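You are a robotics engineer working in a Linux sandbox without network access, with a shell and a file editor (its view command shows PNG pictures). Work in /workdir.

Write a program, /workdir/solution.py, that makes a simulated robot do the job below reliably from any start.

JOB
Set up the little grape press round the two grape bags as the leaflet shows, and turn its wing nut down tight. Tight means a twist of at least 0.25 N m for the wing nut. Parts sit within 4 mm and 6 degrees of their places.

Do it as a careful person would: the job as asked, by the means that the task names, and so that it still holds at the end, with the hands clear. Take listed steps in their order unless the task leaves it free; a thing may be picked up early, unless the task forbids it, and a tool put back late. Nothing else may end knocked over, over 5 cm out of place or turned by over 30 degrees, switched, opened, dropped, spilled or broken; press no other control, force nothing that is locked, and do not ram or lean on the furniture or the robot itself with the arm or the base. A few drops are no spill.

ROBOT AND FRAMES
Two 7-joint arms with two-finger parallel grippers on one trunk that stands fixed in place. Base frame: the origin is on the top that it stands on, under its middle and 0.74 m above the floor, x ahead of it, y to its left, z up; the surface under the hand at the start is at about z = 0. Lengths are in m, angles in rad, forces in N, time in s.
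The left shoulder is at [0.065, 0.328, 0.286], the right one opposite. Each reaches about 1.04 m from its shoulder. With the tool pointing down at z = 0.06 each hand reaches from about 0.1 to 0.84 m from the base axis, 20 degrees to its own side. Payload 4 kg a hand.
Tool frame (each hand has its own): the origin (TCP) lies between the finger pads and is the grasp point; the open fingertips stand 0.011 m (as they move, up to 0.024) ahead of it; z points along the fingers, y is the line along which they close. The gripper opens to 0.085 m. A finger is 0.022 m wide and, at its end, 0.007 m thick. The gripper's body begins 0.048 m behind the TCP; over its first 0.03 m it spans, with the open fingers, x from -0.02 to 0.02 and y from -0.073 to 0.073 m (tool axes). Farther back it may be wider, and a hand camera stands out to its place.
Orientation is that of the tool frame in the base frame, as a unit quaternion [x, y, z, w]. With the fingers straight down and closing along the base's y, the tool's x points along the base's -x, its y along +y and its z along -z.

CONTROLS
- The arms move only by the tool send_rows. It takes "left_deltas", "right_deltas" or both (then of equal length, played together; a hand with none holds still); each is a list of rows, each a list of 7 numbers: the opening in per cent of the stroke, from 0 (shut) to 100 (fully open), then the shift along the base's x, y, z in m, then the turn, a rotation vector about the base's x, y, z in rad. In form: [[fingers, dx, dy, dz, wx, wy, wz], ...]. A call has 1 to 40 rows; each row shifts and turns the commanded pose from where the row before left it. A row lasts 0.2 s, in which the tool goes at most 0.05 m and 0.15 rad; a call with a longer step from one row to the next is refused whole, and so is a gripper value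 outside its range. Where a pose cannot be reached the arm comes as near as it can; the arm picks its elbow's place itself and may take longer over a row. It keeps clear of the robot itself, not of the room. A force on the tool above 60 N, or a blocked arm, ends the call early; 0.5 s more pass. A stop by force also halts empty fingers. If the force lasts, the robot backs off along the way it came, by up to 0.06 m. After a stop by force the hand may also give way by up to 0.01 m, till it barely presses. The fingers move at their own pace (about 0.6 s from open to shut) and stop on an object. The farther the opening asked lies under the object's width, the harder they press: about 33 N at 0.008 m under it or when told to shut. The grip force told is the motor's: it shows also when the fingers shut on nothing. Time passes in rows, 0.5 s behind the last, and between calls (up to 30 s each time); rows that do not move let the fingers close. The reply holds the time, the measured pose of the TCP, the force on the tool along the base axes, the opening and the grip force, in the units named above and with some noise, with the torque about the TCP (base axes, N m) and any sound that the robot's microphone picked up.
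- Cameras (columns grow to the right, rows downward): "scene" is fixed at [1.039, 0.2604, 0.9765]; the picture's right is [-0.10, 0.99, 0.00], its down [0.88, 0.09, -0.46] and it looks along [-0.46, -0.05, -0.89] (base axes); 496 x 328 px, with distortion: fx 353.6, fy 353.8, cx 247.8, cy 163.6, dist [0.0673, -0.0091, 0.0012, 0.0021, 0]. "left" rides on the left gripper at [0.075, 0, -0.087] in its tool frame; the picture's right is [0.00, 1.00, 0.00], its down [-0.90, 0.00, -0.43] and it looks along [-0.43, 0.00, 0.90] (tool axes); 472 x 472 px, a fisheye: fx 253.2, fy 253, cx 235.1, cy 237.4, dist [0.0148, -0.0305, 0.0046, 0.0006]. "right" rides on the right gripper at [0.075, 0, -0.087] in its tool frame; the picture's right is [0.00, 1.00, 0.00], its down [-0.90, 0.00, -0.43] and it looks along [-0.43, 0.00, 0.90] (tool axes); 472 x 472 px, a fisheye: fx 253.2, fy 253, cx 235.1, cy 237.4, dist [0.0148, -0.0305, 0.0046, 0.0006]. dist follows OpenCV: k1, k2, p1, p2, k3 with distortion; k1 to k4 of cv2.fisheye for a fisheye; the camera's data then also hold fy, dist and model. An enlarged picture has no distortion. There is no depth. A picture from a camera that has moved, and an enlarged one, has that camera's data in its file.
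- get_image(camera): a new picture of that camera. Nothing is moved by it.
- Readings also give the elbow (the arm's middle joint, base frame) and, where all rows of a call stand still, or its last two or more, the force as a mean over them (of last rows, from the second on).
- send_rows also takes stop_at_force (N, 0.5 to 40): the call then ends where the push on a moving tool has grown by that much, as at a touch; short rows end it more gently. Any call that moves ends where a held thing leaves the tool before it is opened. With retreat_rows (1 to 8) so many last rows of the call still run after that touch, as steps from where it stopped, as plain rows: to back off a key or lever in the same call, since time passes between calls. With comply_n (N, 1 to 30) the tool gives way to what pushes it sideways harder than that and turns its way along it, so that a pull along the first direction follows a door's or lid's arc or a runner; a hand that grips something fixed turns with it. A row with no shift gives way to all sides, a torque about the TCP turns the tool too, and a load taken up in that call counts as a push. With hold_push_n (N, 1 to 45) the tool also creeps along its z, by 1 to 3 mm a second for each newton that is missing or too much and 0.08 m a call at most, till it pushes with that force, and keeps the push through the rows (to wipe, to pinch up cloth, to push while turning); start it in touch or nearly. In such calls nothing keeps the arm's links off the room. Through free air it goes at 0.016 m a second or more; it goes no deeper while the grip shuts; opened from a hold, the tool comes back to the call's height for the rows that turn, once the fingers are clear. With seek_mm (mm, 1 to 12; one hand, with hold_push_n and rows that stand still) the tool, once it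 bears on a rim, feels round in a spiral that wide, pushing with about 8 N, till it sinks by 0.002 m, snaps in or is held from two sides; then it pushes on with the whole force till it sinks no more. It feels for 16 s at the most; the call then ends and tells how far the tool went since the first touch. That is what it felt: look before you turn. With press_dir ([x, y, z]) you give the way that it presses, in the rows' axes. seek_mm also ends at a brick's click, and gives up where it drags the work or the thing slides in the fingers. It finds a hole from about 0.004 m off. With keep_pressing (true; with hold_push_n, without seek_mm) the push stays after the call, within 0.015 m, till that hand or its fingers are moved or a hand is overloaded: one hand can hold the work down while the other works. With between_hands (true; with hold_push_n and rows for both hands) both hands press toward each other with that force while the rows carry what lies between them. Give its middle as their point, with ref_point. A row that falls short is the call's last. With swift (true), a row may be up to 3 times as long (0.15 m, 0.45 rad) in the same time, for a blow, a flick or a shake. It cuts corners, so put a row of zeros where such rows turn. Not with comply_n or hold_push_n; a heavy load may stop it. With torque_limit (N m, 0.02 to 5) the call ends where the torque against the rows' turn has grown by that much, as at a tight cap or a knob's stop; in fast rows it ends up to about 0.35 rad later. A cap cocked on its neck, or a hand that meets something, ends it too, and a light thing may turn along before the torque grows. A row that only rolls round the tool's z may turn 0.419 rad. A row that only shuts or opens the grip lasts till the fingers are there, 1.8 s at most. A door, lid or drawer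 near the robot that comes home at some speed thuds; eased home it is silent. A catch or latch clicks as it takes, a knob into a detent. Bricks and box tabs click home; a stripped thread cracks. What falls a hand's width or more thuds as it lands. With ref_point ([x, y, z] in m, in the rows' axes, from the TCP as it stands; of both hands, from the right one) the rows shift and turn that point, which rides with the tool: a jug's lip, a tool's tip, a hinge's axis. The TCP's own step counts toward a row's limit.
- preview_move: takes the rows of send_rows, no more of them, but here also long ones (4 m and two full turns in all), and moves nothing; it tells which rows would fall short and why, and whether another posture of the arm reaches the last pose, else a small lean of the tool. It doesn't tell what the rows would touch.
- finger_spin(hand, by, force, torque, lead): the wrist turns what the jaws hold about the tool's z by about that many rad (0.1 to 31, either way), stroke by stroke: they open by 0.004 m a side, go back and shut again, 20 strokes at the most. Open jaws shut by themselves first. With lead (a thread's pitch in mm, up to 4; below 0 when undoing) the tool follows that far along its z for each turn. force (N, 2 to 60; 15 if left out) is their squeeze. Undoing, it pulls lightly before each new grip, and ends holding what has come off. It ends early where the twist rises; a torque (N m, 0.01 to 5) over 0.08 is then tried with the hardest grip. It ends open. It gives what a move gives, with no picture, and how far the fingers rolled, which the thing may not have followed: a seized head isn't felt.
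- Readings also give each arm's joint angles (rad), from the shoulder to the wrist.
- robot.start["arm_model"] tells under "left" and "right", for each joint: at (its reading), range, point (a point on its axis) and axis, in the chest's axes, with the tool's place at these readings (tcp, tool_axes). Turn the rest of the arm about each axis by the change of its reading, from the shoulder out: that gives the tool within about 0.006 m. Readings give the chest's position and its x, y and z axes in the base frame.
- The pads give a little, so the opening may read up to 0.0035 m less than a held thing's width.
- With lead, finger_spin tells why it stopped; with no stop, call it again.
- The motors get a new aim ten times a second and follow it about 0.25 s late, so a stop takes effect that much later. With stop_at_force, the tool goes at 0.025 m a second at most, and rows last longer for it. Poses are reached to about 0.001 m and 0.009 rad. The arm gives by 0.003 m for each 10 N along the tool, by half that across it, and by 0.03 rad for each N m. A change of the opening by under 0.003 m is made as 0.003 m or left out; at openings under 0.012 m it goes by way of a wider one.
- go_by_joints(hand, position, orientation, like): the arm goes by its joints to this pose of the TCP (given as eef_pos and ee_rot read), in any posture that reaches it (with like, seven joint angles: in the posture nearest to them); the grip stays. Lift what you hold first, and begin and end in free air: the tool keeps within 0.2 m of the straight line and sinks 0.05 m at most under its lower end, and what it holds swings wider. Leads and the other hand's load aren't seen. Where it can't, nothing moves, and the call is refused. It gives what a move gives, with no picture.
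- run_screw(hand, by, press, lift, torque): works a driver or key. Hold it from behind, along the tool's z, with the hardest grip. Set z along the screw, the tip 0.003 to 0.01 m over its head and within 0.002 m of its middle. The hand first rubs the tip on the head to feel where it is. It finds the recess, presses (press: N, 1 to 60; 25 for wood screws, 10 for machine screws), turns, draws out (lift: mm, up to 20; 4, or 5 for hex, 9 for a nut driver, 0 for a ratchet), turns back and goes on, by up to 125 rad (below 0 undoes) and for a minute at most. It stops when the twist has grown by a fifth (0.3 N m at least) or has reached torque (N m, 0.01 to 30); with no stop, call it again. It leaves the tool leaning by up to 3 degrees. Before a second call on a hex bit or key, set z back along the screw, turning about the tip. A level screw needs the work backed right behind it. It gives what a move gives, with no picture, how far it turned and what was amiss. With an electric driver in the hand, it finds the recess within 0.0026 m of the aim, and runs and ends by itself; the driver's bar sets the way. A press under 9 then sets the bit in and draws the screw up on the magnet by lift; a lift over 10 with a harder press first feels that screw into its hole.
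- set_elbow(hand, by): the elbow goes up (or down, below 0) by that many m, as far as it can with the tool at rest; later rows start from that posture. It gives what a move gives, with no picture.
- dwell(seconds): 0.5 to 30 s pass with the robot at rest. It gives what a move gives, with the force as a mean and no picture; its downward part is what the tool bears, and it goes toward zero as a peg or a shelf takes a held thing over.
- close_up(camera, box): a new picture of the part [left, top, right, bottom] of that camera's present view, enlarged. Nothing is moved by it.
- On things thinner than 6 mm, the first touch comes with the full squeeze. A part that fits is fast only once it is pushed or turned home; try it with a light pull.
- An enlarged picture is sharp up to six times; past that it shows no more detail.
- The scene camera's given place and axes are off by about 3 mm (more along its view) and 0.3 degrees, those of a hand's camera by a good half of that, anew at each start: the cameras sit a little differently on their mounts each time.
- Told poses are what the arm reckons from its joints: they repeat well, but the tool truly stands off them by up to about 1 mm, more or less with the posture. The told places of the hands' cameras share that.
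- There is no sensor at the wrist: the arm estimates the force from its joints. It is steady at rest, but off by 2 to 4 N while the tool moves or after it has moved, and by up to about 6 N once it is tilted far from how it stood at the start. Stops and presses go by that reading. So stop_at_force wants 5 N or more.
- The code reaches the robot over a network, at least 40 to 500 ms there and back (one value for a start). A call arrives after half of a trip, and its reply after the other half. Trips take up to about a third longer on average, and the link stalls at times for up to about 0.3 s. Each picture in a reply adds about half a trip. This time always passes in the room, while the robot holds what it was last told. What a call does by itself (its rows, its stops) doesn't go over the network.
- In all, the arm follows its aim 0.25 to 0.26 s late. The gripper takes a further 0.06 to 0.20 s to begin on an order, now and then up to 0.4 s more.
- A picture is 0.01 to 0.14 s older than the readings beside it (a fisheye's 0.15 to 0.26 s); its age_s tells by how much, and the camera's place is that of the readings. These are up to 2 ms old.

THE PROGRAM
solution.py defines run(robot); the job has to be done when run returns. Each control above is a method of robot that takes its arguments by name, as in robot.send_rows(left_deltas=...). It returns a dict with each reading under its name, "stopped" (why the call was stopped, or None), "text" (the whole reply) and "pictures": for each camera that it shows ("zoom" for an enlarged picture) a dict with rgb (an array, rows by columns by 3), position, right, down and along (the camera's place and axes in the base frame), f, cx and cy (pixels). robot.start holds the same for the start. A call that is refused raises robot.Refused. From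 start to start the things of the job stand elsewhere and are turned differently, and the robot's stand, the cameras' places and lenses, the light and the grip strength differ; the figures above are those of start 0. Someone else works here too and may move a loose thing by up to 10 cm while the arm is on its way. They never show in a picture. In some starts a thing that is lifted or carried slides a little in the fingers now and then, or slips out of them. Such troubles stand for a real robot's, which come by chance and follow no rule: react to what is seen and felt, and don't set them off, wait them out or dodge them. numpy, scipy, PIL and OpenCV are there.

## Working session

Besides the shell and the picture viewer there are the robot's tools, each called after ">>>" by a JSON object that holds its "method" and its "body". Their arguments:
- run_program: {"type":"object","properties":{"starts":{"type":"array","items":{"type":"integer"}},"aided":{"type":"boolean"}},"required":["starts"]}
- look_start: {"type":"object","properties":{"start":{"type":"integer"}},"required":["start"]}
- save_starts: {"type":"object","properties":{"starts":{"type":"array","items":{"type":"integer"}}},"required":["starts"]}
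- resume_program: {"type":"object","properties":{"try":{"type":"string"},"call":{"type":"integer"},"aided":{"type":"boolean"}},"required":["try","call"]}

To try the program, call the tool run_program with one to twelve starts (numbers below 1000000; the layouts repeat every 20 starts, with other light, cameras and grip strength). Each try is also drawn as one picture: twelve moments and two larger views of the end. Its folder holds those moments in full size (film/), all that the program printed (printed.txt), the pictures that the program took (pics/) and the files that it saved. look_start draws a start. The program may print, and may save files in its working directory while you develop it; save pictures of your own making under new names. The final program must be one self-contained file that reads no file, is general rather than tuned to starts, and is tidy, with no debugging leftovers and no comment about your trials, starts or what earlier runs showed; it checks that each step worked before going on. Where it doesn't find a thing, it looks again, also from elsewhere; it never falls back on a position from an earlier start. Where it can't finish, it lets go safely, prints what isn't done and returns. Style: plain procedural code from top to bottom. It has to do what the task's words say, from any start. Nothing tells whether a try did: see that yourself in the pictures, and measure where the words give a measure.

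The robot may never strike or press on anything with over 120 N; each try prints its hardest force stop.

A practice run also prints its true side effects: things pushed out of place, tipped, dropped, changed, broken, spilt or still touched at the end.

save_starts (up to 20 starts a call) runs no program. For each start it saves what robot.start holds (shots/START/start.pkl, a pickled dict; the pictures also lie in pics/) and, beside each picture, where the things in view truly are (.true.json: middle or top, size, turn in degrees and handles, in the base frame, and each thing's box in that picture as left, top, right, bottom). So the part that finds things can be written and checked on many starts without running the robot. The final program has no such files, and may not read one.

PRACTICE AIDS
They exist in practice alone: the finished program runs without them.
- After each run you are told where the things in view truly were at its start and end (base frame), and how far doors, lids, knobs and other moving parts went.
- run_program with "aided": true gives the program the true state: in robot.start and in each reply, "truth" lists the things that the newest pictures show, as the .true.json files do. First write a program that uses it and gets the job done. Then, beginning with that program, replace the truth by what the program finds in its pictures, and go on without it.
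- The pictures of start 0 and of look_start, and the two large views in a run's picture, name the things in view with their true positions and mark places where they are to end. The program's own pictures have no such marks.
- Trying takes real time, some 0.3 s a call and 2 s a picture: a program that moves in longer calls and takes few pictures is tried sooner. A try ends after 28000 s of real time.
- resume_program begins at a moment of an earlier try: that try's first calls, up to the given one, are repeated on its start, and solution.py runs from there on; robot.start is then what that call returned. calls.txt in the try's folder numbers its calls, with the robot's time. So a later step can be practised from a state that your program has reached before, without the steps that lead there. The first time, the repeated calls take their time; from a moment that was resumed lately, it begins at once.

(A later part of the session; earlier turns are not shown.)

```bash
cd /workdir; cat src/a_geom.py src/b_shapes.py
```

```text
import functools
import itertools

import cv2
import numpy as np
from scipy.spatial.transform import Rotation, Slerp

UP = np.array([0.0, 0.0, 1.0])
HANDS = ("left", "right")
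CONTRAST = np.array([[0.33, 1.0, 0.0], [0.33, -1.0, -1.0], [0.33, 0.0, 1.0]], np.float32)


# ---------------------------------------------------------------- poses

def unit(v):
    v = np.asarray(v, float)
    return v / (np.linalg.norm(v, axis=-1, keepdims=True) + 1e-12)


def turn(vec):
    """Rotation matrix of a rotation vector."""
    return cv2.Rodrigues(np.asarray(vec, float))[0]


def rotvec(R):
    return Rotation.from_matrix(R).as_rotvec()


def pose(p=(0, 0, 0), R=np.eye(3)):
    T = np.eye(4)
    T[:3, :3], T[:3, 3] = R, p
    return T


def flat(x, y, z=0.0, yaw=0.0):
    return pose((x, y, z), turn((0, 0, yaw)))


def inv(T):
    return pose(-T[:3, :3].T @ T[:3, 3], T[:3, :3].T)


def apply(T, points):
    return np.asarray(points, float) @ T[:3, :3].T + T[:3, 3]


def shifted(T, by):
    return pose(T[:3, 3] + by, T[:3, :3])


def twisted(T, twist, about):
    """T shifted by twist[:3] and turned by twist[3:] about a point."""
    R = turn(twist[3:])
    return pose(about + twist[:3] + R @ (T[:3, 3] - about), R @ T[:3, :3])


def yaw_of(T):
    return np.arctan2(T[1, 0], T[0, 0])


def wrap(angle, period=2 * np.pi):
    return (angle + period / 2) % period - period / 2


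def gap(A, B):
    """Distance and angle between two poses."""
    return np.linalg.norm(A[:3, 3] - B[:3, 3]), np.linalg.norm(rotvec(A[:3, :3].T @ B[:3, :3]))


# ---------------------------------------------------------------- solids

def loft(rings, colour, solid=True, edges=True):
    """A piece stretched over rings of equally many corners: its faces, edges and corners."""
    V = np.array(rings, float)
    caps = [unit(np.cross(r - r.mean(0), np.roll(r, -1, 0) - r.mean(0)).sum(0)) for r in (V[0], V[-1])]
    if caps[1] @ (V[-1].mean(0) - V[0].mean(0)) < 0:
        return loft(V[:, ::-1], colour, solid, edges)
    W = np.roll(V, -1, 1)
    side = unit(np.cross(W[1:] - V[:-1], V[1:] - W[:-1]))
    faces = np.concatenate([np.broadcast_to(-caps[0], V[:1].shape), side, np.broadcast_to(caps[1], V[:1].shape)])
    lines = np.concatenate([np.stack([V, W, faces[:-1], faces[1:]], 2).reshape(-1, 4, 3),
                            np.stack([V[:-1], V[1:], side, np.roll(side, 1, 1)], 2).reshape(-1, 4, 3)])
    corners = V.reshape(-1, 3)
    normals = np.concatenate([[-caps[0], caps[1]], side.reshape(-1, 3)])
    return {"corners": corners, "normals": normals, "offsets": (corners @ normals.T).max(0), "colour": colour,
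            "solid": solid, "rings": V, "lines": lines if edges else lines[:0], "middle": corners.mean(0),
            "radius": np.linalg.norm(corners - corners.mean(0), axis=1).max()}


def prism(outline, z0, z1, colour, place=np.eye(4), **options):
    rings = [apply(place, np.c_[outline, np.broadcast_to(z, len(outline))]) for z in (z0, z1)]
    return loft(rings, colour, **options)


def rectangle(x0, x1, y0, y1):
    return np.array([[x0, y0], [x1, y0], [x1, y1], [x0, y1]])


def arc(radius, a0, a1, count):
    a = np.linspace(a0, a1, count)
    return radius * np.c_[np.cos(a), np.sin(a)]


def circle(radius, count=24, at=(0, 0)):
    return arc(radius, 0, 2 * np.pi, count + 1)[:-1] + at


def bore(outline, z):
    """The rim of a hole in a face that looks up."""
    piece = prism(outline, z - 1e-4, z, None, solid=False)
    top = piece["lines"][len(outline):2 * len(outline)].copy()
    top[:, 2] = unit(UP + 0.02 * top[:, 2])
    return dict(piece, lines=top, hole=True)


def model(pieces, spacing=0.003):
    """Pieces joined to a model, with points sampled along their edges."""
    lines = np.concatenate([p["lines"] for p in pieces])
    owner = np.concatenate([np.full(len(p["lines"]), i) for i, p in enumerate(pieces)])
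    bend = np.array([-1 if p.get("smooth") else 2 if p.get("hole") else 0.6 for p in pieces])
    crease = (lines[:, 2] * lines[:, 3]).sum(1) < bend[owner]
    counts = np.maximum(1, np.round(np.linalg.norm(lines[:, 1] - lines[:, 0], axis=1) / spacing)).astype(int)
    line = np.repeat(np.arange(len(lines)), counts)
    part = np.concatenate([(np.arange(n) + 0.5) / n for n in counts] + [np.zeros(0)])
    corners = np.concatenate([p["corners"] for p in pieces])
    middle = (corners.min(0) + corners.max(0)) / 2
    return {"pieces": pieces, "line": line, "part": part, "owner": owner[line], "crease": crease[line],
            "points": lines[line, 0] + part[:, None] * (lines[line, 1] - lines[line, 0]),
            "runs": unit(lines[line, 1] - lines[line, 0]), "faces": lines[line, 2:],
            "corners": corners, "middle": middle, "radius": np.linalg.norm(corners - middle, axis=1).max()}


def hidden(points, eye, blockers):
    """Which points lie behind a solid of the blockers (model, pose, growth), seen from the eye."""
    out = np.zeros(len(points), bool)
    for shape, T, growth in blockers:
        back = inv(T)
        e = apply(back, eye)
        rays = apply(back, points) - e
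        length = np.linalg.norm(rays, axis=1)
        rays /= length[:, None]
        for piece in shape["pieces"]:
            if not piece["solid"]:
                continue
            to = piece["middle"] - e
            near = np.flatnonzero(~out & (to @ to - (rays @ to) ** 2 < (piece["radius"] + abs(growth)) ** 2))
            if len(near):
                slope = rays[near] @ piece["normals"].T
                cross = (piece["offsets"] + growth - piece["normals"] @ e) / np.where(slope == 0, 1e-12, slope)
                enter = np.where(slope < 0, cross, 0).max(1)
                leave = np.where(slope >= 0, cross, 9).min(1)
                out[near] = enter < np.minimum(leave, length[near] - 0.0005)
    return out


# ---------------------------------------------------------------- the parts and the gripper

FLOOR, NUT_SEAT, THREAD_START, SPINDLE_TOP = 0.04, 0.19, 0.2005, 0.209
EYE = np.array([0.0852, 0.011, 0.086])
PIN_LENGTH = 0.027
LEAFLET_FACE = pose((0, -0.0965, 0), turn((np.pi / 3, 0, 0)))


def pan_pieces():
    south = -np.pi / 2
    outer = np.r_[[[0.0178, -0.135]], arc(0.11, south + 0.162, south + 2 * np.pi - 0.162, 48), [[-0.0178, -0.135]]]
    inner = np.r_[[[-0.014, -0.135]], arc(0.1047, south + 2 * np.pi - 0.134, south + 0.134, 48), [[0.014, -0.135]]]
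    pieces = [prism(np.r_[outer, inner], np.repeat([0.042, 0.037], 50), 0.0554, "red", solid=False),
              prism(circle(0.107), 0.03, FLOOR, "red", edges=False),
              prism(rectangle(-0.016, 0.016, -0.134, -0.1), 0.03, FLOOR, "red", edges=False),
              loft([np.c_[circle(r, 16), np.full(16, z)] for r, z in
                    ((0.007, FLOOR), (0.007, SPINDLE_TOP - 0.004), (0.005, SPINDLE_TOP))], "pale")]
    for side in (1, -1):
        pieces += [prism(rectangle(0.077, 0.083, -0.0048, 0.0048), FLOOR, 0.048, "red", flat(0, 0, 0, -side * south + a))
                   for a in np.radians([-50, 0, 50])]
        pieces.append(prism(rectangle(side * 0.064, side * 0.078, -0.0022, 0.0022), FLOOR, 0.0437, "red"))
    return pieces


def half_pieces():
    pieces = [prism(rectangle(0.065, 0.0732, -0.009, 0.009), 0, 0.1, "wood", flat(0, 0, 0, a))
              for a in np.linspace(0.1873, np.pi - 0.1873, 10)]
    hoop = np.r_[arc(0.0754, 0.045, np.pi - 0.045, 25), arc(0.072, np.pi - 0.045, 0.045, 25)]
    pieces += [prism(hoop, z, z + 0.014, "dark", solid=False) for z in (0.012, 0.0723)]
    for side in (1, -1):
        at = (side * EYE[0], EYE[1])
        pieces += [prism(circle(0.007, 16, at), 0.064, EYE[2], "dark"), bore(circle(0.0036, 16, at), EYE[2])]
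    return pieces


def bag_pieces():
    oval = np.sign(circle(1)) * np.abs(circle(1)) ** 0.773
    bag = loft([np.c_[oval * (a, b), np.full(24, z)] for a, b, z in
                ((0.037, 0.0166, 0), (0.0437, 0.0199, 0.007), (0.046, 0.0208, 0.025), (0.0437, 0.0199, 0.044),
                 (0.037, 0.017, 0.05))], "purple")
    return [dict(bag, smooth=True)]


def staple_pieces():
    core = np.repeat(rectangle(-0.0034, 0.0034, -0.0154, 0.0154), 4, 0)
    rounding = np.concatenate([arc(0.0015, a, a + np.pi / 2, 4) for a in np.pi * np.array([1, 1.5, 0, 0.5])])
    head = loft([np.c_[core + share * rounding, np.full(16, PIN_LENGTH + z)] for share, z in
                 ((0.3, 0), (0.75, 0.0005), (1, 0.0015), (1, 0.0285), (0.75, 0.0295), (0.3, 0.03))], "yellow")
    pins = [loft([np.c_[circle(r, 16, (0, y)), np.full(16, z)] for r, z in
                  ((0.0008, 0), (0.003, 0.004), (0.003, PIN_LENGTH))], "pale") for y in (EYE[1], -EYE[1])]
    return [dict(piece, smooth=True) for piece in (head, *pins)]


def board_pieces():
    outline = np.r_[arc(0.063, 0.031, np.pi - 0.031, 25), rectangle(-0.009, 0.009, 0.002, 0.009)[[0, 3, 2, 1]]]
    return [prism(outline, 0, 0.012, "wood"), prism(rectangle(-0.043, 0.043, 0.019, 0.039), 0.012, 0.03, "wood")]


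def nut_pieces():
    wing = np.array([[0.015, 0.0075], [0.0457, 0.0154], [0.0478, 0.0308], [0.0364, 0.0326], [0.015, 0.0225]])
    wings = [loft([np.c_[side * wing[:, 0], np.full(5, y), wing[:, 1]] for y in (-0.0058, 0.0058)], "red")
             for side in (1, -1)]
    return [prism(circle(0.017, 32), 0, 0.028, "red"), bore(circle(0.0073), 0.028), *wings]


def leaflet_pieces():
    rungs = np.linspace(0, 0.305, 7)
    pieces = [prism(rectangle(-0.21, 0.21, a, b), -0.002, 0, "pale", LEAFLET_FACE) for a, b in zip(rungs, rungs[1:])]
    drawings = [(x, y, 0.025) for x in (-0.154, -0.052, 0.05, 0.152) for y in (0.125, 0.217)]
    for x, y, r in drawings + [(-0.156, 0.022, 0.018), (-0.026, 0.047, 0.028), (0.127, 0.052, 0.03)]:
        pieces.append(prism(circle(r, 10, (x, y)), 0, 0.001, "print", LEAFLET_FACE, solid=False, edges=False))
    return pieces


SHAPES = {
    "pan": model(pan_pieces()),
    "bag": model(bag_pieces(), 0.002),
    "half": model(half_pieces()),
    "staple": model(staple_pieces(), 0.001),
    "board": model(board_pieces(), 0.002),
    "block": model([prism(rectangle(-0.045, 0.045, -0.011, 0.011), 0, 0.022, "wood")], 0.002),
    "plate": model([prism(circle(0.044, 48), 0, 0.006, "dark"), prism(circle(0.018, 32), 0.006, 0.026, "dark"),
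                    bore(circle(0.0076), 0.026)], 0.002),
    "nut": model(nut_pieces(), 0.002),
    "holder": model([prism(rectangle(-0.075, 0.075, -0.025, 0.025), 0, 0.029, "wood")]),
    "leaflet": model(leaflet_pieces(), 0.01),
    "arm": model([prism(circle(0.06), 0, 0.78, None)], 1.0),
    "robot": model([prism(circle(0.047), 0, 0.045, None), prism(rectangle(-0.11, 0.03, -0.035, 0.035), 0, 0.125, None),
                    prism(circle(0.04, 12, (-0.04, 0)), 0, 1.0, None),
                    *[prism(circle(0.052, 12, (0.06, y)), 0, 0.34, None) for y in (0.33, -0.33)]], 1.0),
}


def linkage(width):
    """The angle of the finger links, and how far the finger tips stand ahead of the TCP, at an opening."""
    angle = np.arcsin((width / 2 - 0.0057) / 0.0575)
    return angle, 0.0575 * np.cos(angle) - 0.0331


def link_piece(a, b, radius, half_a, half_b):
    """A gripper link between two joints (y, z), half_a and half_b wide along the tool's x."""
    run = unit(np.subtract(b, a)) * radius
    out = np.array([run[1], -run[0]])
    outline = np.array([a - run + out / 2, a + out, b + out, b + run + out / 2,
                        b + run - out / 2, b - out, a - out, a - run - out / 2])
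    halves = np.array([half_a, half_a, half_b, half_b, half_b, half_b, half_a, half_a])
    return loft([np.c_[s * halves, outline] for s in (-1, 1)], "dark")


@functools.lru_cache(maxsize=None)
def gripper_at(millimetres):
    y = millimetres / 2000
    angle, tip = linkage(2 * y)
    knuckle = np.array([y + 0.0075, tip - 0.0445])
    heel = knuckle + (0.018, -0.0065)
    crank = np.array([0.0306, -0.0836])
    crank_end = crank + 0.0318 * np.array([np.cos(0.57 - angle), np.sin(0.57 - angle)])
    back = rectangle(y + 0.007, y + 0.013, tip - 0.04, tip - 0.0065)
    bridge = np.array([[y + 0.007, tip - 0.038], [y + 0.013, tip - 0.038], heel + 0.004, heel + (0.004, -0.005),
                       knuckle - 0.005])
    pieces = [loft([np.c_[rectangle(-a, a, -b, b), np.full(4, z)] for a, b, z in
                    ((0.012, 0.021, -0.049), (0.026, 0.043, -0.083), (0.034, 0.038, -0.105))], "dark"),
              prism(circle(0.039, 12), -0.17, -0.105, "dark"), prism(circle(0.046, 12), -0.3, -0.17, "dark"),
              prism(rectangle(-0.054, -0.03, -0.018, 0.018), -0.124, -0.085, "dark"),
              prism(rectangle(0.04, 0.1, -0.016, 0.016), -0.13, -0.085, "dark", solid=False),
              prism(rectangle(0.03, 0.08, -0.046, 0.046), -0.17, -0.14, "dark")]
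    for side in (np.array([1, 1]), np.array([-1, 1])):
        pad = rectangle(y, y + 0.007, tip - 0.0375, tip)
        pieces += [loft([np.c_[np.full(len(shape), x), shape * side] for x in (-half, half)], "dark")
                   for shape, half in ((pad, 0.011), (back, 0.0075), (bridge, 0.0075))]
        pieces += [link_piece(side * (0.0132, -0.0776), side * knuckle, 0.006, 0.0195, 0.0135),
                   link_piece(side * crank_end, side * heel, 0.006, 0.0135, 0.0135),
                   link_piece(side * crank, side * crank_end, 0.009, 0.006, 0.006)]
    return model(pieces, 1.0)


def gripper(width):
    return gripper_at(int(round(1000 * np.clip(width, 0, 0.085))))


def skin(shape):
    """Points all over a model's surface, closer together on its small pieces."""
    if "skin" not in shape:
        points = [shape["corners"]]
        for piece in shape["pieces"]:
            step = np.clip(piece["radius"] / 10, 0.002, 0.009)
            for a, b in piece["lines"][:, :2]:
                points.append(np.linspace(a, b, int(np.linalg.norm(b - a) / step) + 2))
            if piece["solid"]:
                low, high = piece["corners"].min(0), piece["corners"].max(0)
                grid = np.stack(np.meshgrid(*map(np.arange, low, high, [1.5 * step] * 3)), -1).reshape(-1, 3)
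                depth = (piece["offsets"] - grid @ piece["normals"].T).min(1)
                points.append(grid[(depth >= 0) & (depth < 1.5 * step)])
        shape["skin"] = np.concatenate(points)
    return shape["skin"]
```

```bash
cd /workdir; cat src/e_reach.py src/f_plan.py
```

```text
# ---------------------------------------------------------------- reach and room

SHOULDERS = {"left": np.array([0.06, 0.33, 0.2858]), "right": np.array([0.06, -0.33, 0.2858])}
UPPER_ARM, FOREARM, HAND_LENGTH = 0.4207, 0.3144, 0.3095
DOWN = np.diag([1.0, -1.0, -1.0])
MARGINS = ((0.008, 0.0), (0.005, 0.4), (0.003, 1.2), (0.0015, 3.0))


def turns(angles, axis):
    return Rotation.from_rotvec(np.outer(angles, axis)).as_matrix()


def stances_of(hand, poses):
    """Tool poses as stances: the wrist's bearing, reach and height from the shoulder, two leans and a roll."""
    poses = np.reshape(poses, (-1, 4, 4))
    wrist = poses[:, :3, 3] - HAND_LENGTH * poses[:, :3, 2] - SHOULDERS[hand]
    bearing = np.arctan2(wrist[:, 1], wrist[:, 0])
    R = turns(-bearing, UP) @ poses[:, :3, :3] @ DOWN
    lean = unit(np.cross(UP, R[:, :, 2])) * np.arccos(np.clip(R[:, 2, 2:], -1, 1))
    R = Rotation.from_rotvec(-lean).as_matrix() @ R
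    return np.c_[bearing, np.hypot(wrist[:, 0], wrist[:, 1]), wrist[:, 2], lean[:, :2],
                 np.arctan2(R[:, 1, 0], R[:, 0, 0])]


def hand_turns(stances):
    lean = Rotation.from_rotvec(np.c_[stances[:, 3:5], np.zeros(len(stances))]).as_matrix()
    return lean @ turns(stances[:, 5], UP) @ DOWN


def poses_of(hand, stances):
    stances = np.atleast_2d(stances)
    bearing, reach, height = stances[:, :3].T
    poses = np.tile(np.eye(4), (len(stances), 1, 1))
    poses[:, :3, :3] = turns(bearing, UP) @ hand_turns(stances)
    poses[:, :3, 3] = (SHOULDERS[hand] + np.c_[reach * np.cos(bearing), reach * np.sin(bearing), height]
                       + HAND_LENGTH * poses[:, :3, 2])
    return poses


def joints_of(stances):
    """Joint angles with the elbow up, each counted as a right-handed turn of the upright arm."""
    bearing, reach, height = stances[:, :3].T
    cosine = (reach ** 2 + height ** 2 - UPPER_ARM ** 2 - FOREARM ** 2) / (2 * UPPER_ARM * FOREARM)
    elbow = np.arccos(np.clip(cosine, -1, 1))
    shoulder = np.arctan2(reach, height) - np.arctan2(FOREARM * np.sin(elbow), UPPER_ARM + FOREARM * np.cos(elbow))
    M = turns(-shoulder - elbow, (0, 1, 0)) @ hand_turns(stances) * (-1, -1, 1)
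    way = np.where(M[:, 0, 2] < 0, -1, 1)
    return np.c_[bearing, shoulder, 0 * bearing, elbow, np.arctan2(way * M[:, 1, 2], way * M[:, 0, 2]),
                 way * np.arccos(np.clip(M[:, 2, 2], -1, 1)), np.arctan2(way * M[:, 2, 1], -way * M[:, 2, 0])]


def strain(stances):
    """How near the arm comes to its limits: 0 when at ease, 1 at the limit, more out of reach."""
    stances = np.atleast_2d(stances)
    bearing, _, _, elbow, twist, bend, roll = joints_of(stances).T
    roll = np.maximum(np.abs(roll), np.abs(stances[:, 5]))
    return np.clip([(np.abs(bearing) - 2.0) / 0.7, (0.7 - elbow) / 0.45, (elbow - 2.25) / 0.22,
                    (np.abs(twist) - 0.6) / 1.1, (np.abs(bend) - 1.8) / 0.18, (roll - 2.2) / 0.6], 0, None).max(0)


def raised(stances, heights):
    """The stances at those heights at least, drawn in where the arm could not reach them."""
    stances = np.atleast_2d(stances)
    options = np.repeat(stances[:, None], 60, 1)
    options[..., 2] = np.maximum(stances[:, 2], heights)[:, None]
    options[..., 1] -= 0.005 * np.arange(60)
    easy = strain(options.reshape(-1, 6)).reshape(-1, 60) <= np.maximum(1.0, strain(stances))[:, None]
    return options[np.arange(len(stances)), easy.argmax(1)]


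def above(hand, T, by):
    stance = stances_of(hand, T)
    return poses_of(hand, raised(stance, stance[:, 2] + by))[0]


def arm_points(hand, stances):
    """For each stance, points on the underside of the upper arm and the forearm."""
    bearing, shoulder = joints_of(stances)[:, :2].T
    elbow = UPPER_ARM * np.c_[np.sin(shoulder), np.cos(shoulder)]
    line = np.concatenate([np.linspace(0.4 * elbow, elbow, 18, axis=1), np.linspace(elbow, stances[:, 1:3], 22, axis=1)], 1)
    points = np.concatenate([np.insert(line - (0, 0.05), 1, y, 2) for y in (-0.045, 0, 0.045)], 1)
    return points @ turns(bearing, UP).transpose(0, 2, 1) + SHOULDERS[hand]


def relief(things, centre, size, cell):
    """A map of the heights of things and of the robot's stand, out to size from the centre."""
    low, count = np.asarray(centre)[:2] - size, int(2 * size / cell)
    heights = np.zeros((count, count), np.float32)
    for shape, T in [(SHAPES[t["kind"]], t["pose"]) for t in things] + [(SHAPES["robot"], np.eye(4))]:
        points = apply(T, shape["points"])
        cells = np.rint((points[:, :2] - low) / cell).astype(int)
        inside = ((cells >= 0) & (cells < count)).all(1)
        np.maximum.at(heights, tuple(cells[inside].T), points[inside, 2])
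        for piece in (p for p in shape["pieces"] if p["solid"]):
            cells = (apply(T, piece["corners"])[:, :2] - low) / cell
            a, b = (np.clip(np.ceil(c), 0, count).astype(int) for c in (cells.min(0), cells.max(0)))
            grid = low + cell * np.moveaxis(np.mgrid[a[0]:b[0], a[1]:b[1]], 0, 2)
            normals = piece["normals"] @ T[:3, :3].T
            slope = np.where(np.abs(normals[:, 2]) < 1e-6, 1e-6, normals[:, 2])
            level = (piece["offsets"] + normals @ T[:3, 3] - grid @ normals[:, :2].T) / slope
            top, bottom = level[..., slope > 0].min(2), level[..., slope < 0].max(2)
            patch = heights[a[0]:b[0], a[1]:b[1]]
            np.maximum(patch, np.where(top >= bottom, top, 0), out=patch)
    return {"low": low, "cell": cell, 0: heights}


def heights_under(ground, points, margin):
    """The heights under the points of the relief, which is widened by the margin."""
    if margin not in ground:
        radius = margin / ground["cell"]
        x, y = np.mgrid[-int(radius):int(radius) + 1, -int(radius):int(radius) + 1]
        ground[margin] = cv2.dilate(ground[0], (np.hypot(x, y) <= radius).astype(np.uint8))
    cells = np.clip(np.rint((points[..., :2] - ground["low"]) / ground["cell"]).astype(int), 0, len(ground[0]) - 1)
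    return ground[margin][cells[..., 0], cells[..., 1]]


def headroom(ground, points, margin):
    return (points[..., 2] - heights_under(ground, points, margin)).min(-1)


def tightness(ground, points):
    """A cost for the room that the points have beside things; endless where they have none."""
    cost = np.inf
    for margin, price in MARGINS[::-1]:
        if headroom(ground, points, margin) < 0.002:
            break
        cost = price
    return cost


def whole_relief(things, hand):
    """The relief that a hand has to clear, with the other arm standing up at its shoulder."""
    other = {"kind": "arm", "pose": flat(*SHOULDERS[HANDS[hand == "left"]][:2])}
    return relief([*things, other], (0.3, 0.1), 1.0, 0.004)


def riding(poses, points):
    return points @ poses[:, :3, :3].transpose(0, 2, 1) + poses[:, None, :3, 3]


def over_the_relief(hand, way, heights, body, ground):
    """The stances of a way, lifted on ramps till the body and the arm clear everything; None if they cannot."""
    tcp = poses_of(hand, way)[:, :3, 3]
    along = np.r_[0, np.cumsum(np.linalg.norm(np.diff(np.c_[tcp[:, :2], 0.05 * way[:, 5]], axis=0), axis=1))]
    for _ in range(8):
        heights = (heights - 2.5 * np.abs(along[:, None] - along)).max(1)
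        stances = raised(way, heights)
        points = np.concatenate([riding(poses_of(hand, stances), body), arm_points(hand, stances)], 1)
        lack = np.maximum(0.02 - headroom(ground, points, 0.016), 0)
        if lack.max() < 0.005:
            return stances if strain(stances).max() <= max(1.15, *strain(way[[0, -1]])) else None
        heights = stances[:, 2] + lack
        if heights.max() > 0.55:
            break
    return None


def carrying_risk(poses, load, ground, table):
    """A cost for a way: its length, weighted by how far and onto what the load would fall."""
    points = riding(poses, load)
    risk = (1 + 12 * points[..., 2].min(1) + 5 * (heights_under(ground, points, 0.016) > 0).any(1)
            + 40 * (~on_table(table, points)).mean(1))
    return risk[1:] @ np.linalg.norm(np.diff(points.mean(1), axis=0), axis=1)


def find_route(hand, start, goal, fingers, load, ground, table):
    """A way from pose to pose in three legs: up, across and down. A load is carried low and over bare table."""
    a, b = stances_of(hand, [start, goal])
    metric = np.array([(a[1] + b[1]) / 2 + 0.05, 1, 0, 0.3, 0.3, 0.1])
    share = np.linspace(0, 1, int(np.abs(b - a) @ metric / 0.01) + 3)[:, None]
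    run = ((b - a) * metric)[:2]
    sideways = np.r_[run[1] / metric[0], -run[0], 0, 0, 0, 0] / (np.linalg.norm(run) + 0.1)
    routes = []
    for floor in np.arange(min(a[2], b[2]), 0.5, 0.06):
        for bulge in (0, 0.06, -0.06, 0.12, -0.12, 0.18, -0.18, 0.25, -0.25):
            way = a + share * (b - a) + bulge * np.sin(np.pi * share) * sideways
            if len(load):
                way[1:-1, 2] = min(a[2], b[2])
            way = over_the_relief(hand, way, np.maximum(way[:, 2], floor), np.r_[fingers, load], ground)
            if way is not None:
                up, down = (raised(np.tile(s, (8, 1)), np.linspace(s[2], top[2], 8)) for s, top in ((a, way[0]), (b, way[-1])))
                routes.append([poses_of(hand, leg) for leg in (up, way, down[::-1])])
                if not len(load):
                    return routes[0]
        if routes:
            return min(routes, key=lambda route: carrying_risk(route[1], load, ground, table))
    return None


# ---------------------------------------------------------------- where the parts go, and how to hold them

STEPS = (("bag", [flat(0, y, FLOOR) for y in (0.03, -0.03)]),
         ("half", [flat(0, 0, FLOOR, yaw) for yaw in (0, np.pi)]),
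         ("staple", [flat(x, 0, FLOOR + EYE[2] - PIN_LENGTH) for x in (EYE[0], -EYE[0])]),
         ("board", [flat(0, 0, FLOOR + 0.05, yaw) for yaw in (0, np.pi)]),
         ("block", [flat(x, 0, FLOOR + 0.08, np.pi / 2) for x in (0.029, -0.029)]),
         ("block", [flat(0, y, FLOOR + 0.102) for y in (0.029, -0.029)]),
         ("plate", [flat(0, 0, FLOOR + 0.124)]),
         ("nut", [flat(0, 0, THREAD_START)]))
LIKE_TURNS = {"bag": 2, "half": 1, "staple": 2, "board": 1, "block": 2, "plate": 18, "nut": 18}
RELEASE = 0.006


def pinches(kind):
    """Where a part can be pinched: middle, bearing of the closing line, width and cost."""
    if kind == "half":
        return [((0.0702 * np.cos(a), 0.0702 * np.sin(a), 0.092), a, 0.0105, 3 * abs(a - np.pi / 2))
                for a in np.pi / 2 + 0.1537 * np.array([-5, -3, -1, 1, 3, 5])]
    if kind == "plate":
        return [((0, 0, 0.016), a, 0.036, 0) for a in np.radians(np.arange(0, 180, 15))]
    y, z, width, offsets = {"bag": (0, 0.029, 0.0416, (0, 0.012, 0.019, 0.025)), "staple": (0, 0.047, 0.034, (0,)),
                            "board": (0.029, 0.021, 0.02, (0, 0.012, 0.016, 0.02, 0.024)), "nut": (0, 0.016, 0.034, (0,)),
                            "block": (0, 0.011, 0.022, (0, 0.012, 0.018, 0.023, 0.028))}[kind]
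    return [((x, y, z), np.pi / 2, width, (x / 0.025) ** 2) for x in {*offsets, *np.negative(offsets)}]


@functools.lru_cache(maxsize=None)
def grips_of(kind):
    """Tool poses in the part's frame, with their widths and costs."""
    grips = []
    for (middle, bearing, width, cost), flip, tilt, depth in itertools.product(
            pinches(kind), (0, np.pi), np.radians(np.arange(-150, 151, 6)), (0.01, 0.007, 0.004, 0.001)):
        R = turn((0, 0, bearing + flip + np.pi / 2)) @ turn((0, tilt, 0)) @ DOWN
        tcp = middle + (depth - linkage(width)[1]) * R[:, 2]
        grips.append((pose(tcp, R), width, cost + (0.01 - depth) ** 2 / 0.007 ** 2))
    return tuple(map(np.array, zip(*grips)))


def alike(kind, T):
    """All poses in which the part fills the same place."""
    return [T @ flat(0, 0, 0, 2 * np.pi * k / LIKE_TURNS[kind]) for k in range(LIKE_TURNS[kind])]


def effort(hand, poses, most_lean=1.05):
    stances = stances_of(hand, poses)
    lean, load = np.hypot(stances[:, 3], stances[:, 4]), strain(stances)
    return np.where((load <= 1) & (lean <= most_lean), 3 * load ** 2 + 2 * lean ** 2, np.inf)


def fingers_at(T, held_width, width):
    """Points of the gripper opened to a width, its tips as far forward as they are on the held thing."""
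    return apply(T, skin(gripper(width)) + (linkage(held_width)[1] - linkage(width)[1]) * UP)


def arm_has_room(hand, poses, ground):
    wrist = skin(gripper(0))
    points = np.concatenate([riding(poses, wrist[wrist[:, 2] < -0.17]), arm_points(hand, stances_of(hand, poses))], 1)
    return headroom(ground, points, 0.024).min() > 0.015


def plan_move(things, thing, targets, most_lean=1.05, skew=0.0):
    """The best hand, grip and target, out of (pose, cost) pairs, to carry a thing there; None if there is none.

    With a skew the hand takes the thing leaning across its closing line, and the thing rolls square in the grip."""
    grips, widths, costs = grips_of(thing["kind"])
    others = [t for t in things if t is not thing]
    takes = grips @ twisted(np.eye(4), np.array([0, 0, 0, skew, 0, 0]), 0.015 * UP)
    picks, whole = thing["pose"] @ takes, {hand: whole_relief(others, hand) for hand in HANDS}
    with_it, without = (relief(some, thing["pose"][:3, 3], 0.3, 0.001) for some in (others + [thing], others))
    there = relief(others, targets[0][0][:3, 3], 0.3, 0.001)

    @functools.lru_cache(maxsize=None)
    def at_pick(i):
        shut = tightness(without, fingers_at(picks[i], widths[i], widths[i]))
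        return min((max(shut, tightness(with_it, fingers_at(picks[i], widths[i], widths[i] + play))), widths[i] + play)
                   for play in (0.02, 0.012, 0.03, 0.007))

    @functools.lru_cache(maxsize=None)
    def at_target(k, i):
        T = targets[k][0] @ grips[i]
        return tightness(there, np.concatenate([fingers_at(T, widths[i], widths[i] + play) for play in (0, RELEASE)]))

    options, best = [], None
    for hand in HANDS:
        so_far = costs + effort(hand, picks) + 20 * abs(skew)
        some = np.flatnonzero(np.isfinite(so_far))
        for k, (target, price) in enumerate(targets if len(some) else ()):
            total = so_far[some] + price + effort(hand, target @ grips[some], most_lean)
            options += [(c, hand, k, i) for c, i in zip(total, some) if np.isfinite(c)]
    for cost, hand, k, i in sorted(options):
        limit = best["cost"] if best else np.inf
        if cost >= limit:
            break
        if cost + at_pick(i)[0] < limit and cost + at_pick(i)[0] + at_target(k, i) < limit and arm_has_room(
                hand, np.array([picks[i], targets[k][0] @ grips[i]]), whole[hand]):
            best = {"cost": cost + at_pick(i)[0] + at_target(k, i), "hand": hand, "thing": thing, "take": takes[i],
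                    "grip": grips[i], "width": widths[i], "opening": at_pick(i)[1], "choice": k}
    return best


def cheapest(plans):
    return min(filter(None, plans), key=lambda plan: plan["cost"], default=None)


def free_spots(things, bare, kind):
    """Places on the table with room for a part and for the fingers round it, the handiest first."""
    ground = whole_relief(things, "left")
    grid = ground_grid(ground["low"], ground["cell"], ground[0].shape)
    bare = cv2.morphologyEx(on_table(bare, grid).astype(np.uint8), cv2.MORPH_CLOSE, np.ones((5, 5)))
    room = cv2.distanceTransform(bare * (ground[0] == 0), cv2.DIST_L2, 5) * ground["cell"] - SHAPES[kind]["radius"]
    awkward = np.min([np.abs(np.linalg.norm(grid[..., :2] - at[:2], axis=2) - 0.45) for at in SHOULDERS.values()], 0)
    pan = next(thing for thing in things if thing["kind"] == "pan")["pose"][:3, 3]
    merit = np.where(room > 0.01, np.minimum(room, 0.05) - awkward / 5 - np.linalg.norm(grid - pan, axis=2) / 20, -np.inf)
    spots = []
    while len(spots) < 4 and np.isfinite(merit.max()):
        spots.append(grid[np.unravel_index(merit.argmax(), merit.shape)])
        merit[np.linalg.norm(grid - spots[-1], axis=2) < 0.1] = -np.inf
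    return spots


def rests_at(kind, spot, rest):
    """Poses in which a part rests so with its middle over a spot, turned every way."""
    middle = apply(rest, SHAPES[kind]["middle"]) * (1, 1, 0)
    return [flat(*spot, yaw) @ shifted(rest, -middle) for yaw in np.radians(np.arange(0, 360, 30))]


def plan_part(things, bare, loose, targets):
    """The next move that brings one of the loose parts of a kind to a target: at once, or by way of the table."""
    kind = loose[0]["kind"]
    most_lean = 0.01 if kind == "nut" else 1.05
    plan = cheapest(plan_move(things, thing, targets, most_lean) for thing in loose)
    if plan:
        return plan
    others = [t for t in things if t is not loose[0]]
    for spot in free_spots(others, bare, kind):
        stops = [dict(loose[0], pose=T) for T in rests_at(kind, spot, np.eye(4))]
        onward = [plan_move(others, stop, targets, most_lean) for stop in stops]
        stops = [(stop["pose"], plan["cost"]) for stop, plan in zip(stops, onward) if plan]
        for skews in ((0,), (0.17, -0.17), (0.3, -0.3)) if stops else ():
            plan = cheapest(plan_move(things, loose[0], stops, skew=skew) for skew in skews)
            if plan:
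                return dict(plan, stop=stops[plan["choice"]][0])
    return None
```

```bash
cd /workdir; cat src/g_move.py src/h_look.py
```

```text
# ---------------------------------------------------------------- moving the arms

STROKE = 0.085
JOINT_SIGNS = {"left": np.array([-1, 1, 1, 1, 1, 1, 1]), "right": np.array([1, 1, -1, 1, -1, 1, -1])}
PARKED = {"left": np.array([1.3, 0.32, 0.42, 0, 0, 0]), "right": np.array([-1.3, 0.32, 0.42, 0, 0, 0])}


def tool(world, hand):
    reading = world["reading"]
    return pose(reading[hand + "_eef_pos"], Rotation.from_quat(reading[hand + "_ee_rot"]).as_matrix())


def jaw_width(world, hand):
    return world["reading"][hand + "_gripper_width"]


def holds(world, hand):
    return world["opening"][hand] == 0 and jaw_width(world, hand) > 0.004


def play(world, hand, steps, **options):
    """Plays steps of six numbers at the hand's present opening. Returns why they were stopped, or None."""
    rows = [[100 * world["opening"][hand] / STROKE, *map(float, step)] for step in steps]
    for first in range(0, len(rows), 40):
        world["reading"] = world["robot"].send_rows(**{hand + "_deltas": rows[first:first + 40]}, **options)
        if world["reading"]["stopped"]:
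            return world["reading"]["stopped"]
    return None


def set_jaws(world, hand, width):
    world["opening"][hand] = float(np.clip(width, 0, STROKE))
    play(world, hand, np.zeros((3, 6)))


def steps_between(A, B):
    return np.c_[B[:, :3, 3] - A[:, :3, 3], rotvec(B[:, :3, :3] @ A[:, :3, :3].transpose(0, 2, 1))]


def steps_along(poses, stride, eased=True):
    """Steps through the poses, none longer than the stride."""
    poses = np.array(poses)
    steps = steps_between(poses[:-1], poses[1:])
    lengths = np.maximum(np.linalg.norm(steps[:, :3], axis=1), np.linalg.norm(steps[:, 3:], axis=1) / 3)
    marks = np.r_[0, np.cumsum(lengths + 1e-9)]
    if marks[-1] < 1e-5:
        return np.zeros((0, 6))
    share = np.linspace(0, 1, int((1.5 if eased else 1) * marks[-1] / stride) + 2)
    at = np.minimum(marks[-1] * (share * share * (3 - 2 * share) if eased else share), marks[-1])
    path = np.tile(np.eye(4), (len(at), 1, 1))
    path[:, :3, :3] = Slerp(marks, Rotation.from_matrix(poses[:, :3, :3]))(at).as_matrix()
    path[:, :3, 3] = np.c_[tuple(np.interp(at, marks, poses[:, k, 3]) for k in range(3))]
    return steps_between(path[:-1], path[1:])


def glide(world, hand, *goals, stride=0.012):
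    """Straight moves through free air."""
    poses = [tool(world, hand), *goals]
    return play(world, hand, np.concatenate([steps_along(leg, stride) for leg in zip(poses, poses[1:])]
                                            + [np.zeros((1, 6))]))


def feel(world, hand, goals, force):
    """A slow move through the goals that ends at a touch."""
    return play(world, hand, steps_along([tool(world, hand), *goals], 0.004, False), stop_at_force=force)


def go_by_joints(world, hand, stance):
    T = poses_of(hand, stance)[0]
    world["reading"] = world["robot"].go_by_joints(
        hand=hand, position=T[:3, 3].tolist(), orientation=Rotation.from_matrix(T[:3, :3]).as_quat().tolist(),
        like=(joints_of(stance[None])[0] * JOINT_SIGNS[hand]).tolist())


def standing(world):
    """The things that are not in a hand."""
    return [thing for thing in world["things"] if thing is not world["load"]]


def expect(stop):
    if stop:
        raise RuntimeError(stop)


def travel(world, hand, goal):
    """Takes the tool over everything to the goal, once the other hand is out of the way."""
    other = HANDS[hand == "left"]
    if world["busy"] == other:
        travel(world, other, poses_of(other, PARKED[other])[0])
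    world["busy"] = hand
    fingers, load = skin(gripper(max(jaw_width(world, hand), world["opening"][hand])))[::3], np.zeros((0, 3))
    if world["load"]:
        load = apply(world["load"]["held"], skin(SHAPES[world["load"]["kind"]])[::3])
    route = find_route(hand, tool(world, hand), goal, fingers, load, whole_relief(standing(world), hand),
                       table_top(world["bare"]))
    expect(route is None and "no free way for the %s hand" % hand)
    stride = 0.03 if world["load"] else 0.048
    expect(play(world, hand, np.concatenate([steps_along(leg, stride) for leg in route] + [np.zeros((1, 6))])))
    distance, angle = gap(tool(world, hand), goal)
    expect((distance > 0.01 or angle > 0.06) and "the %s hand fell short of its goal" % hand)


def unfold(world):
    """Lifts both hands and brings the arms into the elbow-up posture, out at the sides."""
    for hand in HANDS:
        glide(world, hand, above(hand, tool(world, hand), 0.41 - tool(world, hand)[2, 3]), stride=0.04)
    for hand in HANDS:
        go_by_joints(world, hand, PARKED[hand])
    world["busy"] = None


# ---------------------------------------------------------------- looking

CAMERA = pose((0.075, 0, -0.087), np.array([[0, 1, 0], [-0.903, 0, -0.43], [-0.43, 0, 0.903]]).T)
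COUNTS = {"pan": 1, "holder": 1, "bag": 2, "half": 2, "staple": 2, "board": 2, "block": 4, "plate": 1, "nut": 1}
UPRIGHT = {kind: [flat(0, 0, 0.004 * (kind == "staple"))] for kind in COUNTS}
# the turns by which a part that has fallen may have come to lie
TOPPLED = {"staple": [(0, np.pi / 2, 0)], "bag": [(np.pi / 2, 0, 0)], "half": [(np.pi / 2, 0, 0), (-np.pi / 2, 0, 0)]}
# hand, bearing, reach and roll of the views from which the table is searched
OVERVIEWS = ((("left", 1.1, 0.3, 0), ("left", 0.9, 0.52, 0), ("left", 0.2, 0.56, 0), ("left", -0.5, 0.52, 0),
              ("left", -0.6, 0.3, 0), ("right", -0.5, 0.45, 0), ("right", 0.5, 0.52, 0), ("right", 0.9, 0.3, 0)),
             (("right", 0.2, 0.3, 1.5), ("right", 1.0, 0.5, -1.5), ("right", -0.6, 0.3, -1.5), ("left", -0.9, 0.42, 1.5),
              ("left", -0.2, 0.4, -1.5), ("left", 0.5, 0.4, 1.5), ("left", 1.2, 0.42, -1.5)))


def rests_of(thing):
    """The poses in which a loose thing may rest on the table, but for their place and bearing."""
    lying = [pose(R=turn(vec)) for vec in TOPPLED.get(thing["kind"], ()) if thing.get("fallen")]
    return UPRIGHT[thing["kind"]] + [shifted(T, -apply(T, SHAPES[thing["kind"]]["corners"])[:, 2].min() * UP) for T in lying]


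def solids(things, growth=0.0):
    return [(SHAPES[thing["kind"]], thing["pose"], growth) for thing in things]


def middle_of(thing):
    return apply(thing["pose"], SHAPES[thing["kind"]]["middle"])


def the_pan(world):
    return next(thing for thing in world["things"] if thing["kind"] == "pan")


def the_press(world):
    """The pan and the parts that are in their places."""
    return [thing for thing in world["things"] if thing["kind"] == "pan" or "step" in thing]


def look(world, camera, points=None):
    """A picture; with points, the part of it round them, enlarged."""
    robot = world["robot"]
    if points is None:
        picture = robot.get_image(camera=camera)["pictures"][camera]
    else:
        lens = dict(robot.start["pictures"][camera], pose=tool(world, camera) @ CAMERA @ world["mounts"][camera])
        pixels, limit = project(lens, points), np.array(lens["rgb"].shape[1::-1])
        half = np.clip(np.ptp(pixels, axis=0).max() / 2 + 12, 40, 170)
        centre = np.clip((pixels.min(0) + pixels.max(0)) / 2, half + 30, limit - half - 30)
        picture = robot.close_up(camera=camera, box=[int(v) for v in (*centre - half, *centre + half)])["pictures"]["zoom"]
    axes = Rotation.from_matrix(np.stack([picture["right"], picture["down"], picture["along"]], 1)).as_matrix()
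    view = dict(picture, camera=camera, told=pose(picture["position"], axes), blockers=[(SHAPES["robot"], np.eye(4), 0)])
    view["pose"] = view["told"] @ world["mounts"].get(camera, np.eye(4))
    if camera in HANDS:
        view["blockers"].append((gripper(jaw_width(world, camera)), tool(world, camera), 0.0015))
    return view


def outline_of(thing):
    return apply(thing["pose"], SHAPES[thing["kind"]]["corners"])


def refit(world, views, thing, spans, **options):
    """Fits a thing to the views, with the others in the way. Returns its pose, the share of edges found and their number."""
    near = [t for t in world["things"] if t is not thing and np.linalg.norm(middle_of(t) - middle_of(thing)) < 0.35]
    return fit(views, SHAPES[thing["kind"]], thing["pose"], spans, solids(near, 0.0005), **options)


def choose(found, counts):
    """The likeliest things, so many of each kind; what several views agree on counts more."""
    def agree(a, b):
        turned = abs(wrap(yaw_of(a["pose"]) - yaw_of(b["pose"]), 2 * np.pi / LIKE_TURNS.get(a["kind"], 1)))
        return a["kind"] == b["kind"] and np.linalg.norm(middle_of(a) - middle_of(b)) < 0.02 and turned < 0.25

    def clash(a, b):
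        return {a["kind"], b["kind"]} != {"staple", "holder"} and np.linalg.norm(middle_of(a) - middle_of(b)) < (
            0.1 if "pan" in (a["kind"], b["kind"]) else 0.03)

    chosen = []
    for thing in sorted(found, key=lambda a: -a["score"] - 0.05 * min(3, sum(agree(a, b) for b in found))):
        if (thing["score"] > 0.55 and sum(t["kind"] == thing["kind"] for t in chosen) < counts[thing["kind"]]
                and not any(clash(thing, t) for t in chosen)):
            chosen.append(thing)
    return chosen


def survey(world):
    """Looks over the whole table from above, and takes stock of all that is not part of the press."""
    kept = the_press(world) + [thing for thing in world["things"] if thing["kind"] == "leaflet"]
    counts = {kind: count - sum(t["kind"] == kind for t in kept) for kind, count in COUNTS.items()}
    wanted = {kind: UPRIGHT[kind] for kind in counts if counts[kind]}
    views, found = [], []
    for overviews in OVERVIEWS:
        for hand, bearing, reach, roll in overviews:
            travel(world, hand, poses_of(hand, np.array([bearing, reach, 0.42, 0, 0, roll]))[0])
            views.append(look(world, hand))
            world["bare"] |= table_seen(views[-1])
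            found += [dict(thing, view=views[-1]) for thing in
                      find_things(views[-1], wanted, tool(world, hand)[:3, 3], 0.45, 0.0025, solids(kept))]
        chosen = choose(found, counts)
        if sum(thing["score"] > 0.68 for thing in chosen) == sum(counts.values()):
            break
    world["things"] = kept + chosen
    if not any(thing["kind"] == "leaflet" for thing in kept):
        world["things"].append(find_leaflet(views, world["bare"]))


def sharpen(world):
    """Fits each newly found thing to the view that it was found in."""
    for thing in world["things"]:
        view = thing.pop("view", None)
        if view and thing["kind"] != "pan":
            view["pose"] = view["told"] @ world["mounts"][view["camera"]]
            T, share, _ = refit(world, [view], thing, freedom((0.008, 0.008, 0), (0, 0, 9)))
            if share > 0.5:
                thing["pose"] = T


def calibrate(world, hand):
    """Finds how a hand's camera truly sits, and where the pan is, from three views of the pan."""
    pan, shape, views = the_pan(world), SHAPES["pan"], []
    for roll in (-1.9, 0, 1.9):
        hover_over(world, hand, pan["pose"][:3, 3], roll, 0.3)
        views.append(look(world, hand, apply(pan["pose"], np.c_[circle(0.125), np.full(24, 0.05)])))
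    spans = freedom((0.008, 0.008, 0.004), (0.3, 0.3, 6))
    starts = [pan["pose"] @ flat(0, 0, 0, yaw) for yaw in np.radians(np.arange(0, 360, 10))]
    for some in (starts[:1], starts):
        fits = max(([refit(world, [view], dict(pan, pose=T), spans) for view in views] for T in some),
                   key=lambda three: sum(share for _, share, _ in three))
        if np.mean([share for _, share, _ in fits]) > 0.78:
            break
    note("calibrate", hand, [(round(f[1], 2), f[2]) for f in fits])
    first = flat(*fits[1][0][:2, 3], 0, yaw_of(fits[1][0]))
    normal = np.diag(np.repeat([0.002, 0.003, 0.1, 0.0004, 0.0004, 0.0004], 3) ** -2.0)
    right = np.zeros(18)
    for n, (view, (T, _, _)) in enumerate(zip(views, fits)):
        profile = edge_profiles(view, shape, T, 0.002)
        rest, weight = pull(profile, np.zeros(len(profile["index"])), 1.5)
        rest += ((profile["points"] - apply(first, shape["points"][profile["index"]])) * profile["slope"]).sum(1)
        own, axes = -twist_slope(profile, view["pose"][:3, 3]), view["pose"][:3, :3]
        slope = np.c_[own[:, :3] @ axes, own[:, 3:] @ axes, twist_slope(profile, first[:3, 3])[:, [0, 1, 5]],
                      np.kron(np.eye(3)[n], own[:, :3])]
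        normal += slope.T @ (weight[:, None] * slope) / 4
        right += slope.T @ (weight * rest) / 4
    x = np.linalg.solve(normal, right)
    world["mounts"][hand] = world["mounts"][hand] @ pose(x[:3], turn(x[3:6]))
    pan["pose"] = twisted(first, np.array([x[6], x[7], 0, 0, 0, x[8]]), first[:3, 3])
    note("  mount", x[:3] * 1000, np.degrees(x[3:6]), "pan", pan["pose"][:2, 3], np.degrees(yaw_of(pan["pose"])), x[9:] * 1000)


def locate(world, hand, thing):
    """Brings a loose thing's pose up to date from the hand's camera. Returns whether it was seen."""
    view = look(world, hand)
    others = [t for t in world["things"] if t is not thing]
    guesses = [thing["pose"]]
    if thing.get("astray"):
        spans = freedom((0.004, 0.004, 0.003), (3, 3, 5))
    else:
        spans = freedom((0.006, 0.006, 0), (0, 0, 8))
        guesses += [t["pose"] for t in find_things(view, {thing["kind"]: rests_of(thing)}, middle_of(thing), 0.22,
                                                   0.002, solids([t for t in others if t["kind"] != "holder"]))
                    if t["score"] > 0.6]
    fits = [fit([view], SHAPES[thing["kind"]], T, spans, solids(others, 0.0005)) for T in guesses]
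    best = max(range(len(fits)), key=lambda k: fits[k][1] * (fits[k][2] > 20) + 0.05 * (k == 0))
    note("locate", thing["kind"], [(round(f[1], 2), f[2], np.round(1000 * gap(f[0], thing["pose"])[0], 1)) for f in fits])
    if fits[best][1] < 0.6:
        return False
    thing["pose"] = min(alike(thing["kind"], fits[best][0]), key=lambda T: gap(T, thing["pose"])[1])
    return True


def hover_over(world, hand, point, roll, height):
    """Takes the hand, with its wrist that high over the shoulder, to where its camera looks down on a point."""
    stance = stances_of(hand, pose(point, DOWN))[0]
    travel(world, hand, poses_of(hand, raised(np.r_[stance[:5], roll], height))[0])


def look_for(world, hand, thing):
    """Looks from higher up, and from several sides, for a thing that is not where it was."""
    for roll in (0, 1.8, -1.8):
        hover_over(world, hand, middle_of(thing), roll, 0.3)
        if locate(world, hand, thing):
            return
    raise RuntimeError("the %s is not where it was" % thing["kind"])


def sight_load(world, hand, views):
    """Finds how the load sits between the fingers."""
    load, T = world["load"], tool(world, hand)
    expect(not holds(world, hand) and "the %s has left the fingers" % load["kind"])
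    shape, before, pads = SHAPES[load["kind"]], T @ load["held"], apply(T, 0.015 * UP)
    spans = freedom((0.006, 0.0015, 0.006), (2.5, 8, 2.5), T[:3, :3])
    slides = list(itertools.product((0, -0.01, 0.01), (0,), (0, 0.01), (0,), (0, -0.25, 0.25, -0.5, 0.5), (0,)))
    for some in (slides[:1], slides):
        starts = [twisted(before, (np.reshape(slide, (2, 3)) @ T[:3, :3].T).ravel(), pads) for slide in some]
        found, share, count = max((fit(views, shape, start, spans, about=pads) for start in starts),
                                  key=lambda result: result[1] * min(result[2], 100))
        if share > 0.75:
            break
    # One picture tells depth poorly, so a load that has not slid is kept as far from the camera as it was.
    sight = T[:3, :3] @ turn((0, -0.63, 0))
    across, _, depth = (apply(found @ inv(before), pads) - pads) @ sight
    if abs(across) < 0.0012 and abs(depth) < 0.0035:
        found = fit(views, shape, shifted(found, -depth * sight[:, 2]),
                    freedom((0.0015, 0.0015, 0.0004), (2.5, 3, 2.5), sight), about=pads, search=False)[0]
    change = inv(T) @ found @ inv(load["held"])
    note("load", load["kind"], round(share, 2), count, len(some), np.array([across, depth]) * 1000, (apply(change, (0, 0, 0.015)) - (0, 0, 0.015)) * 1000, np.degrees(rotvec(change[:3, :3])), "w", jaw_width(world, hand))
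    expect(share < 0.5 and "the %s is not seen in the fingers" % load["kind"])
    load["pose"], load["held"] = found, inv(T) @ found


def joined(things, frame):
    """One model of several things, in the given frame."""
    pieces = []
    for thing in things:
        T = inv(frame) @ thing["pose"]
        for piece in SHAPES[thing["kind"]]["pieces"]:
            lines, normals = piece["lines"] @ T[:3, :3].T, piece["normals"] @ T[:3, :3].T
            lines[:, :2] += T[:3, 3]
            pieces.append(dict(piece, lines=lines, normals=normals, offsets=piece["offsets"] + normals @ T[:3, 3],
                               corners=apply(T, piece["corners"]), middle=apply(T, piece["middle"])))
    return model(pieces)


def sight_press(world, views):
    """Brings the pose of the press up to date, as this camera sees it."""
    press, before = the_press(world), the_pan(world)["pose"]
    marks = [thing for thing in press if thing["kind"] in ("pan", "half")]
    others = [t for t in world["things"] if not any(t is mark for mark in marks)]
    T, share, count = fit(views, joined(marks, before), before, freedom((0.003, 0.003, 0), (0, 0, 1.5)),
                          solids(others, 0.001))
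    note("press", round(share, 2), count, (T[:3, 3] - before[:3, 3]) * 1000, T[2, 3] * 1000, np.degrees(wrap(yaw_of(T) - yaw_of(before))))
    expect(share < 0.5 and "the press is not where it was")
    for thing in press:
        thing["pose"] = T @ inv(before) @ thing["pose"]
```

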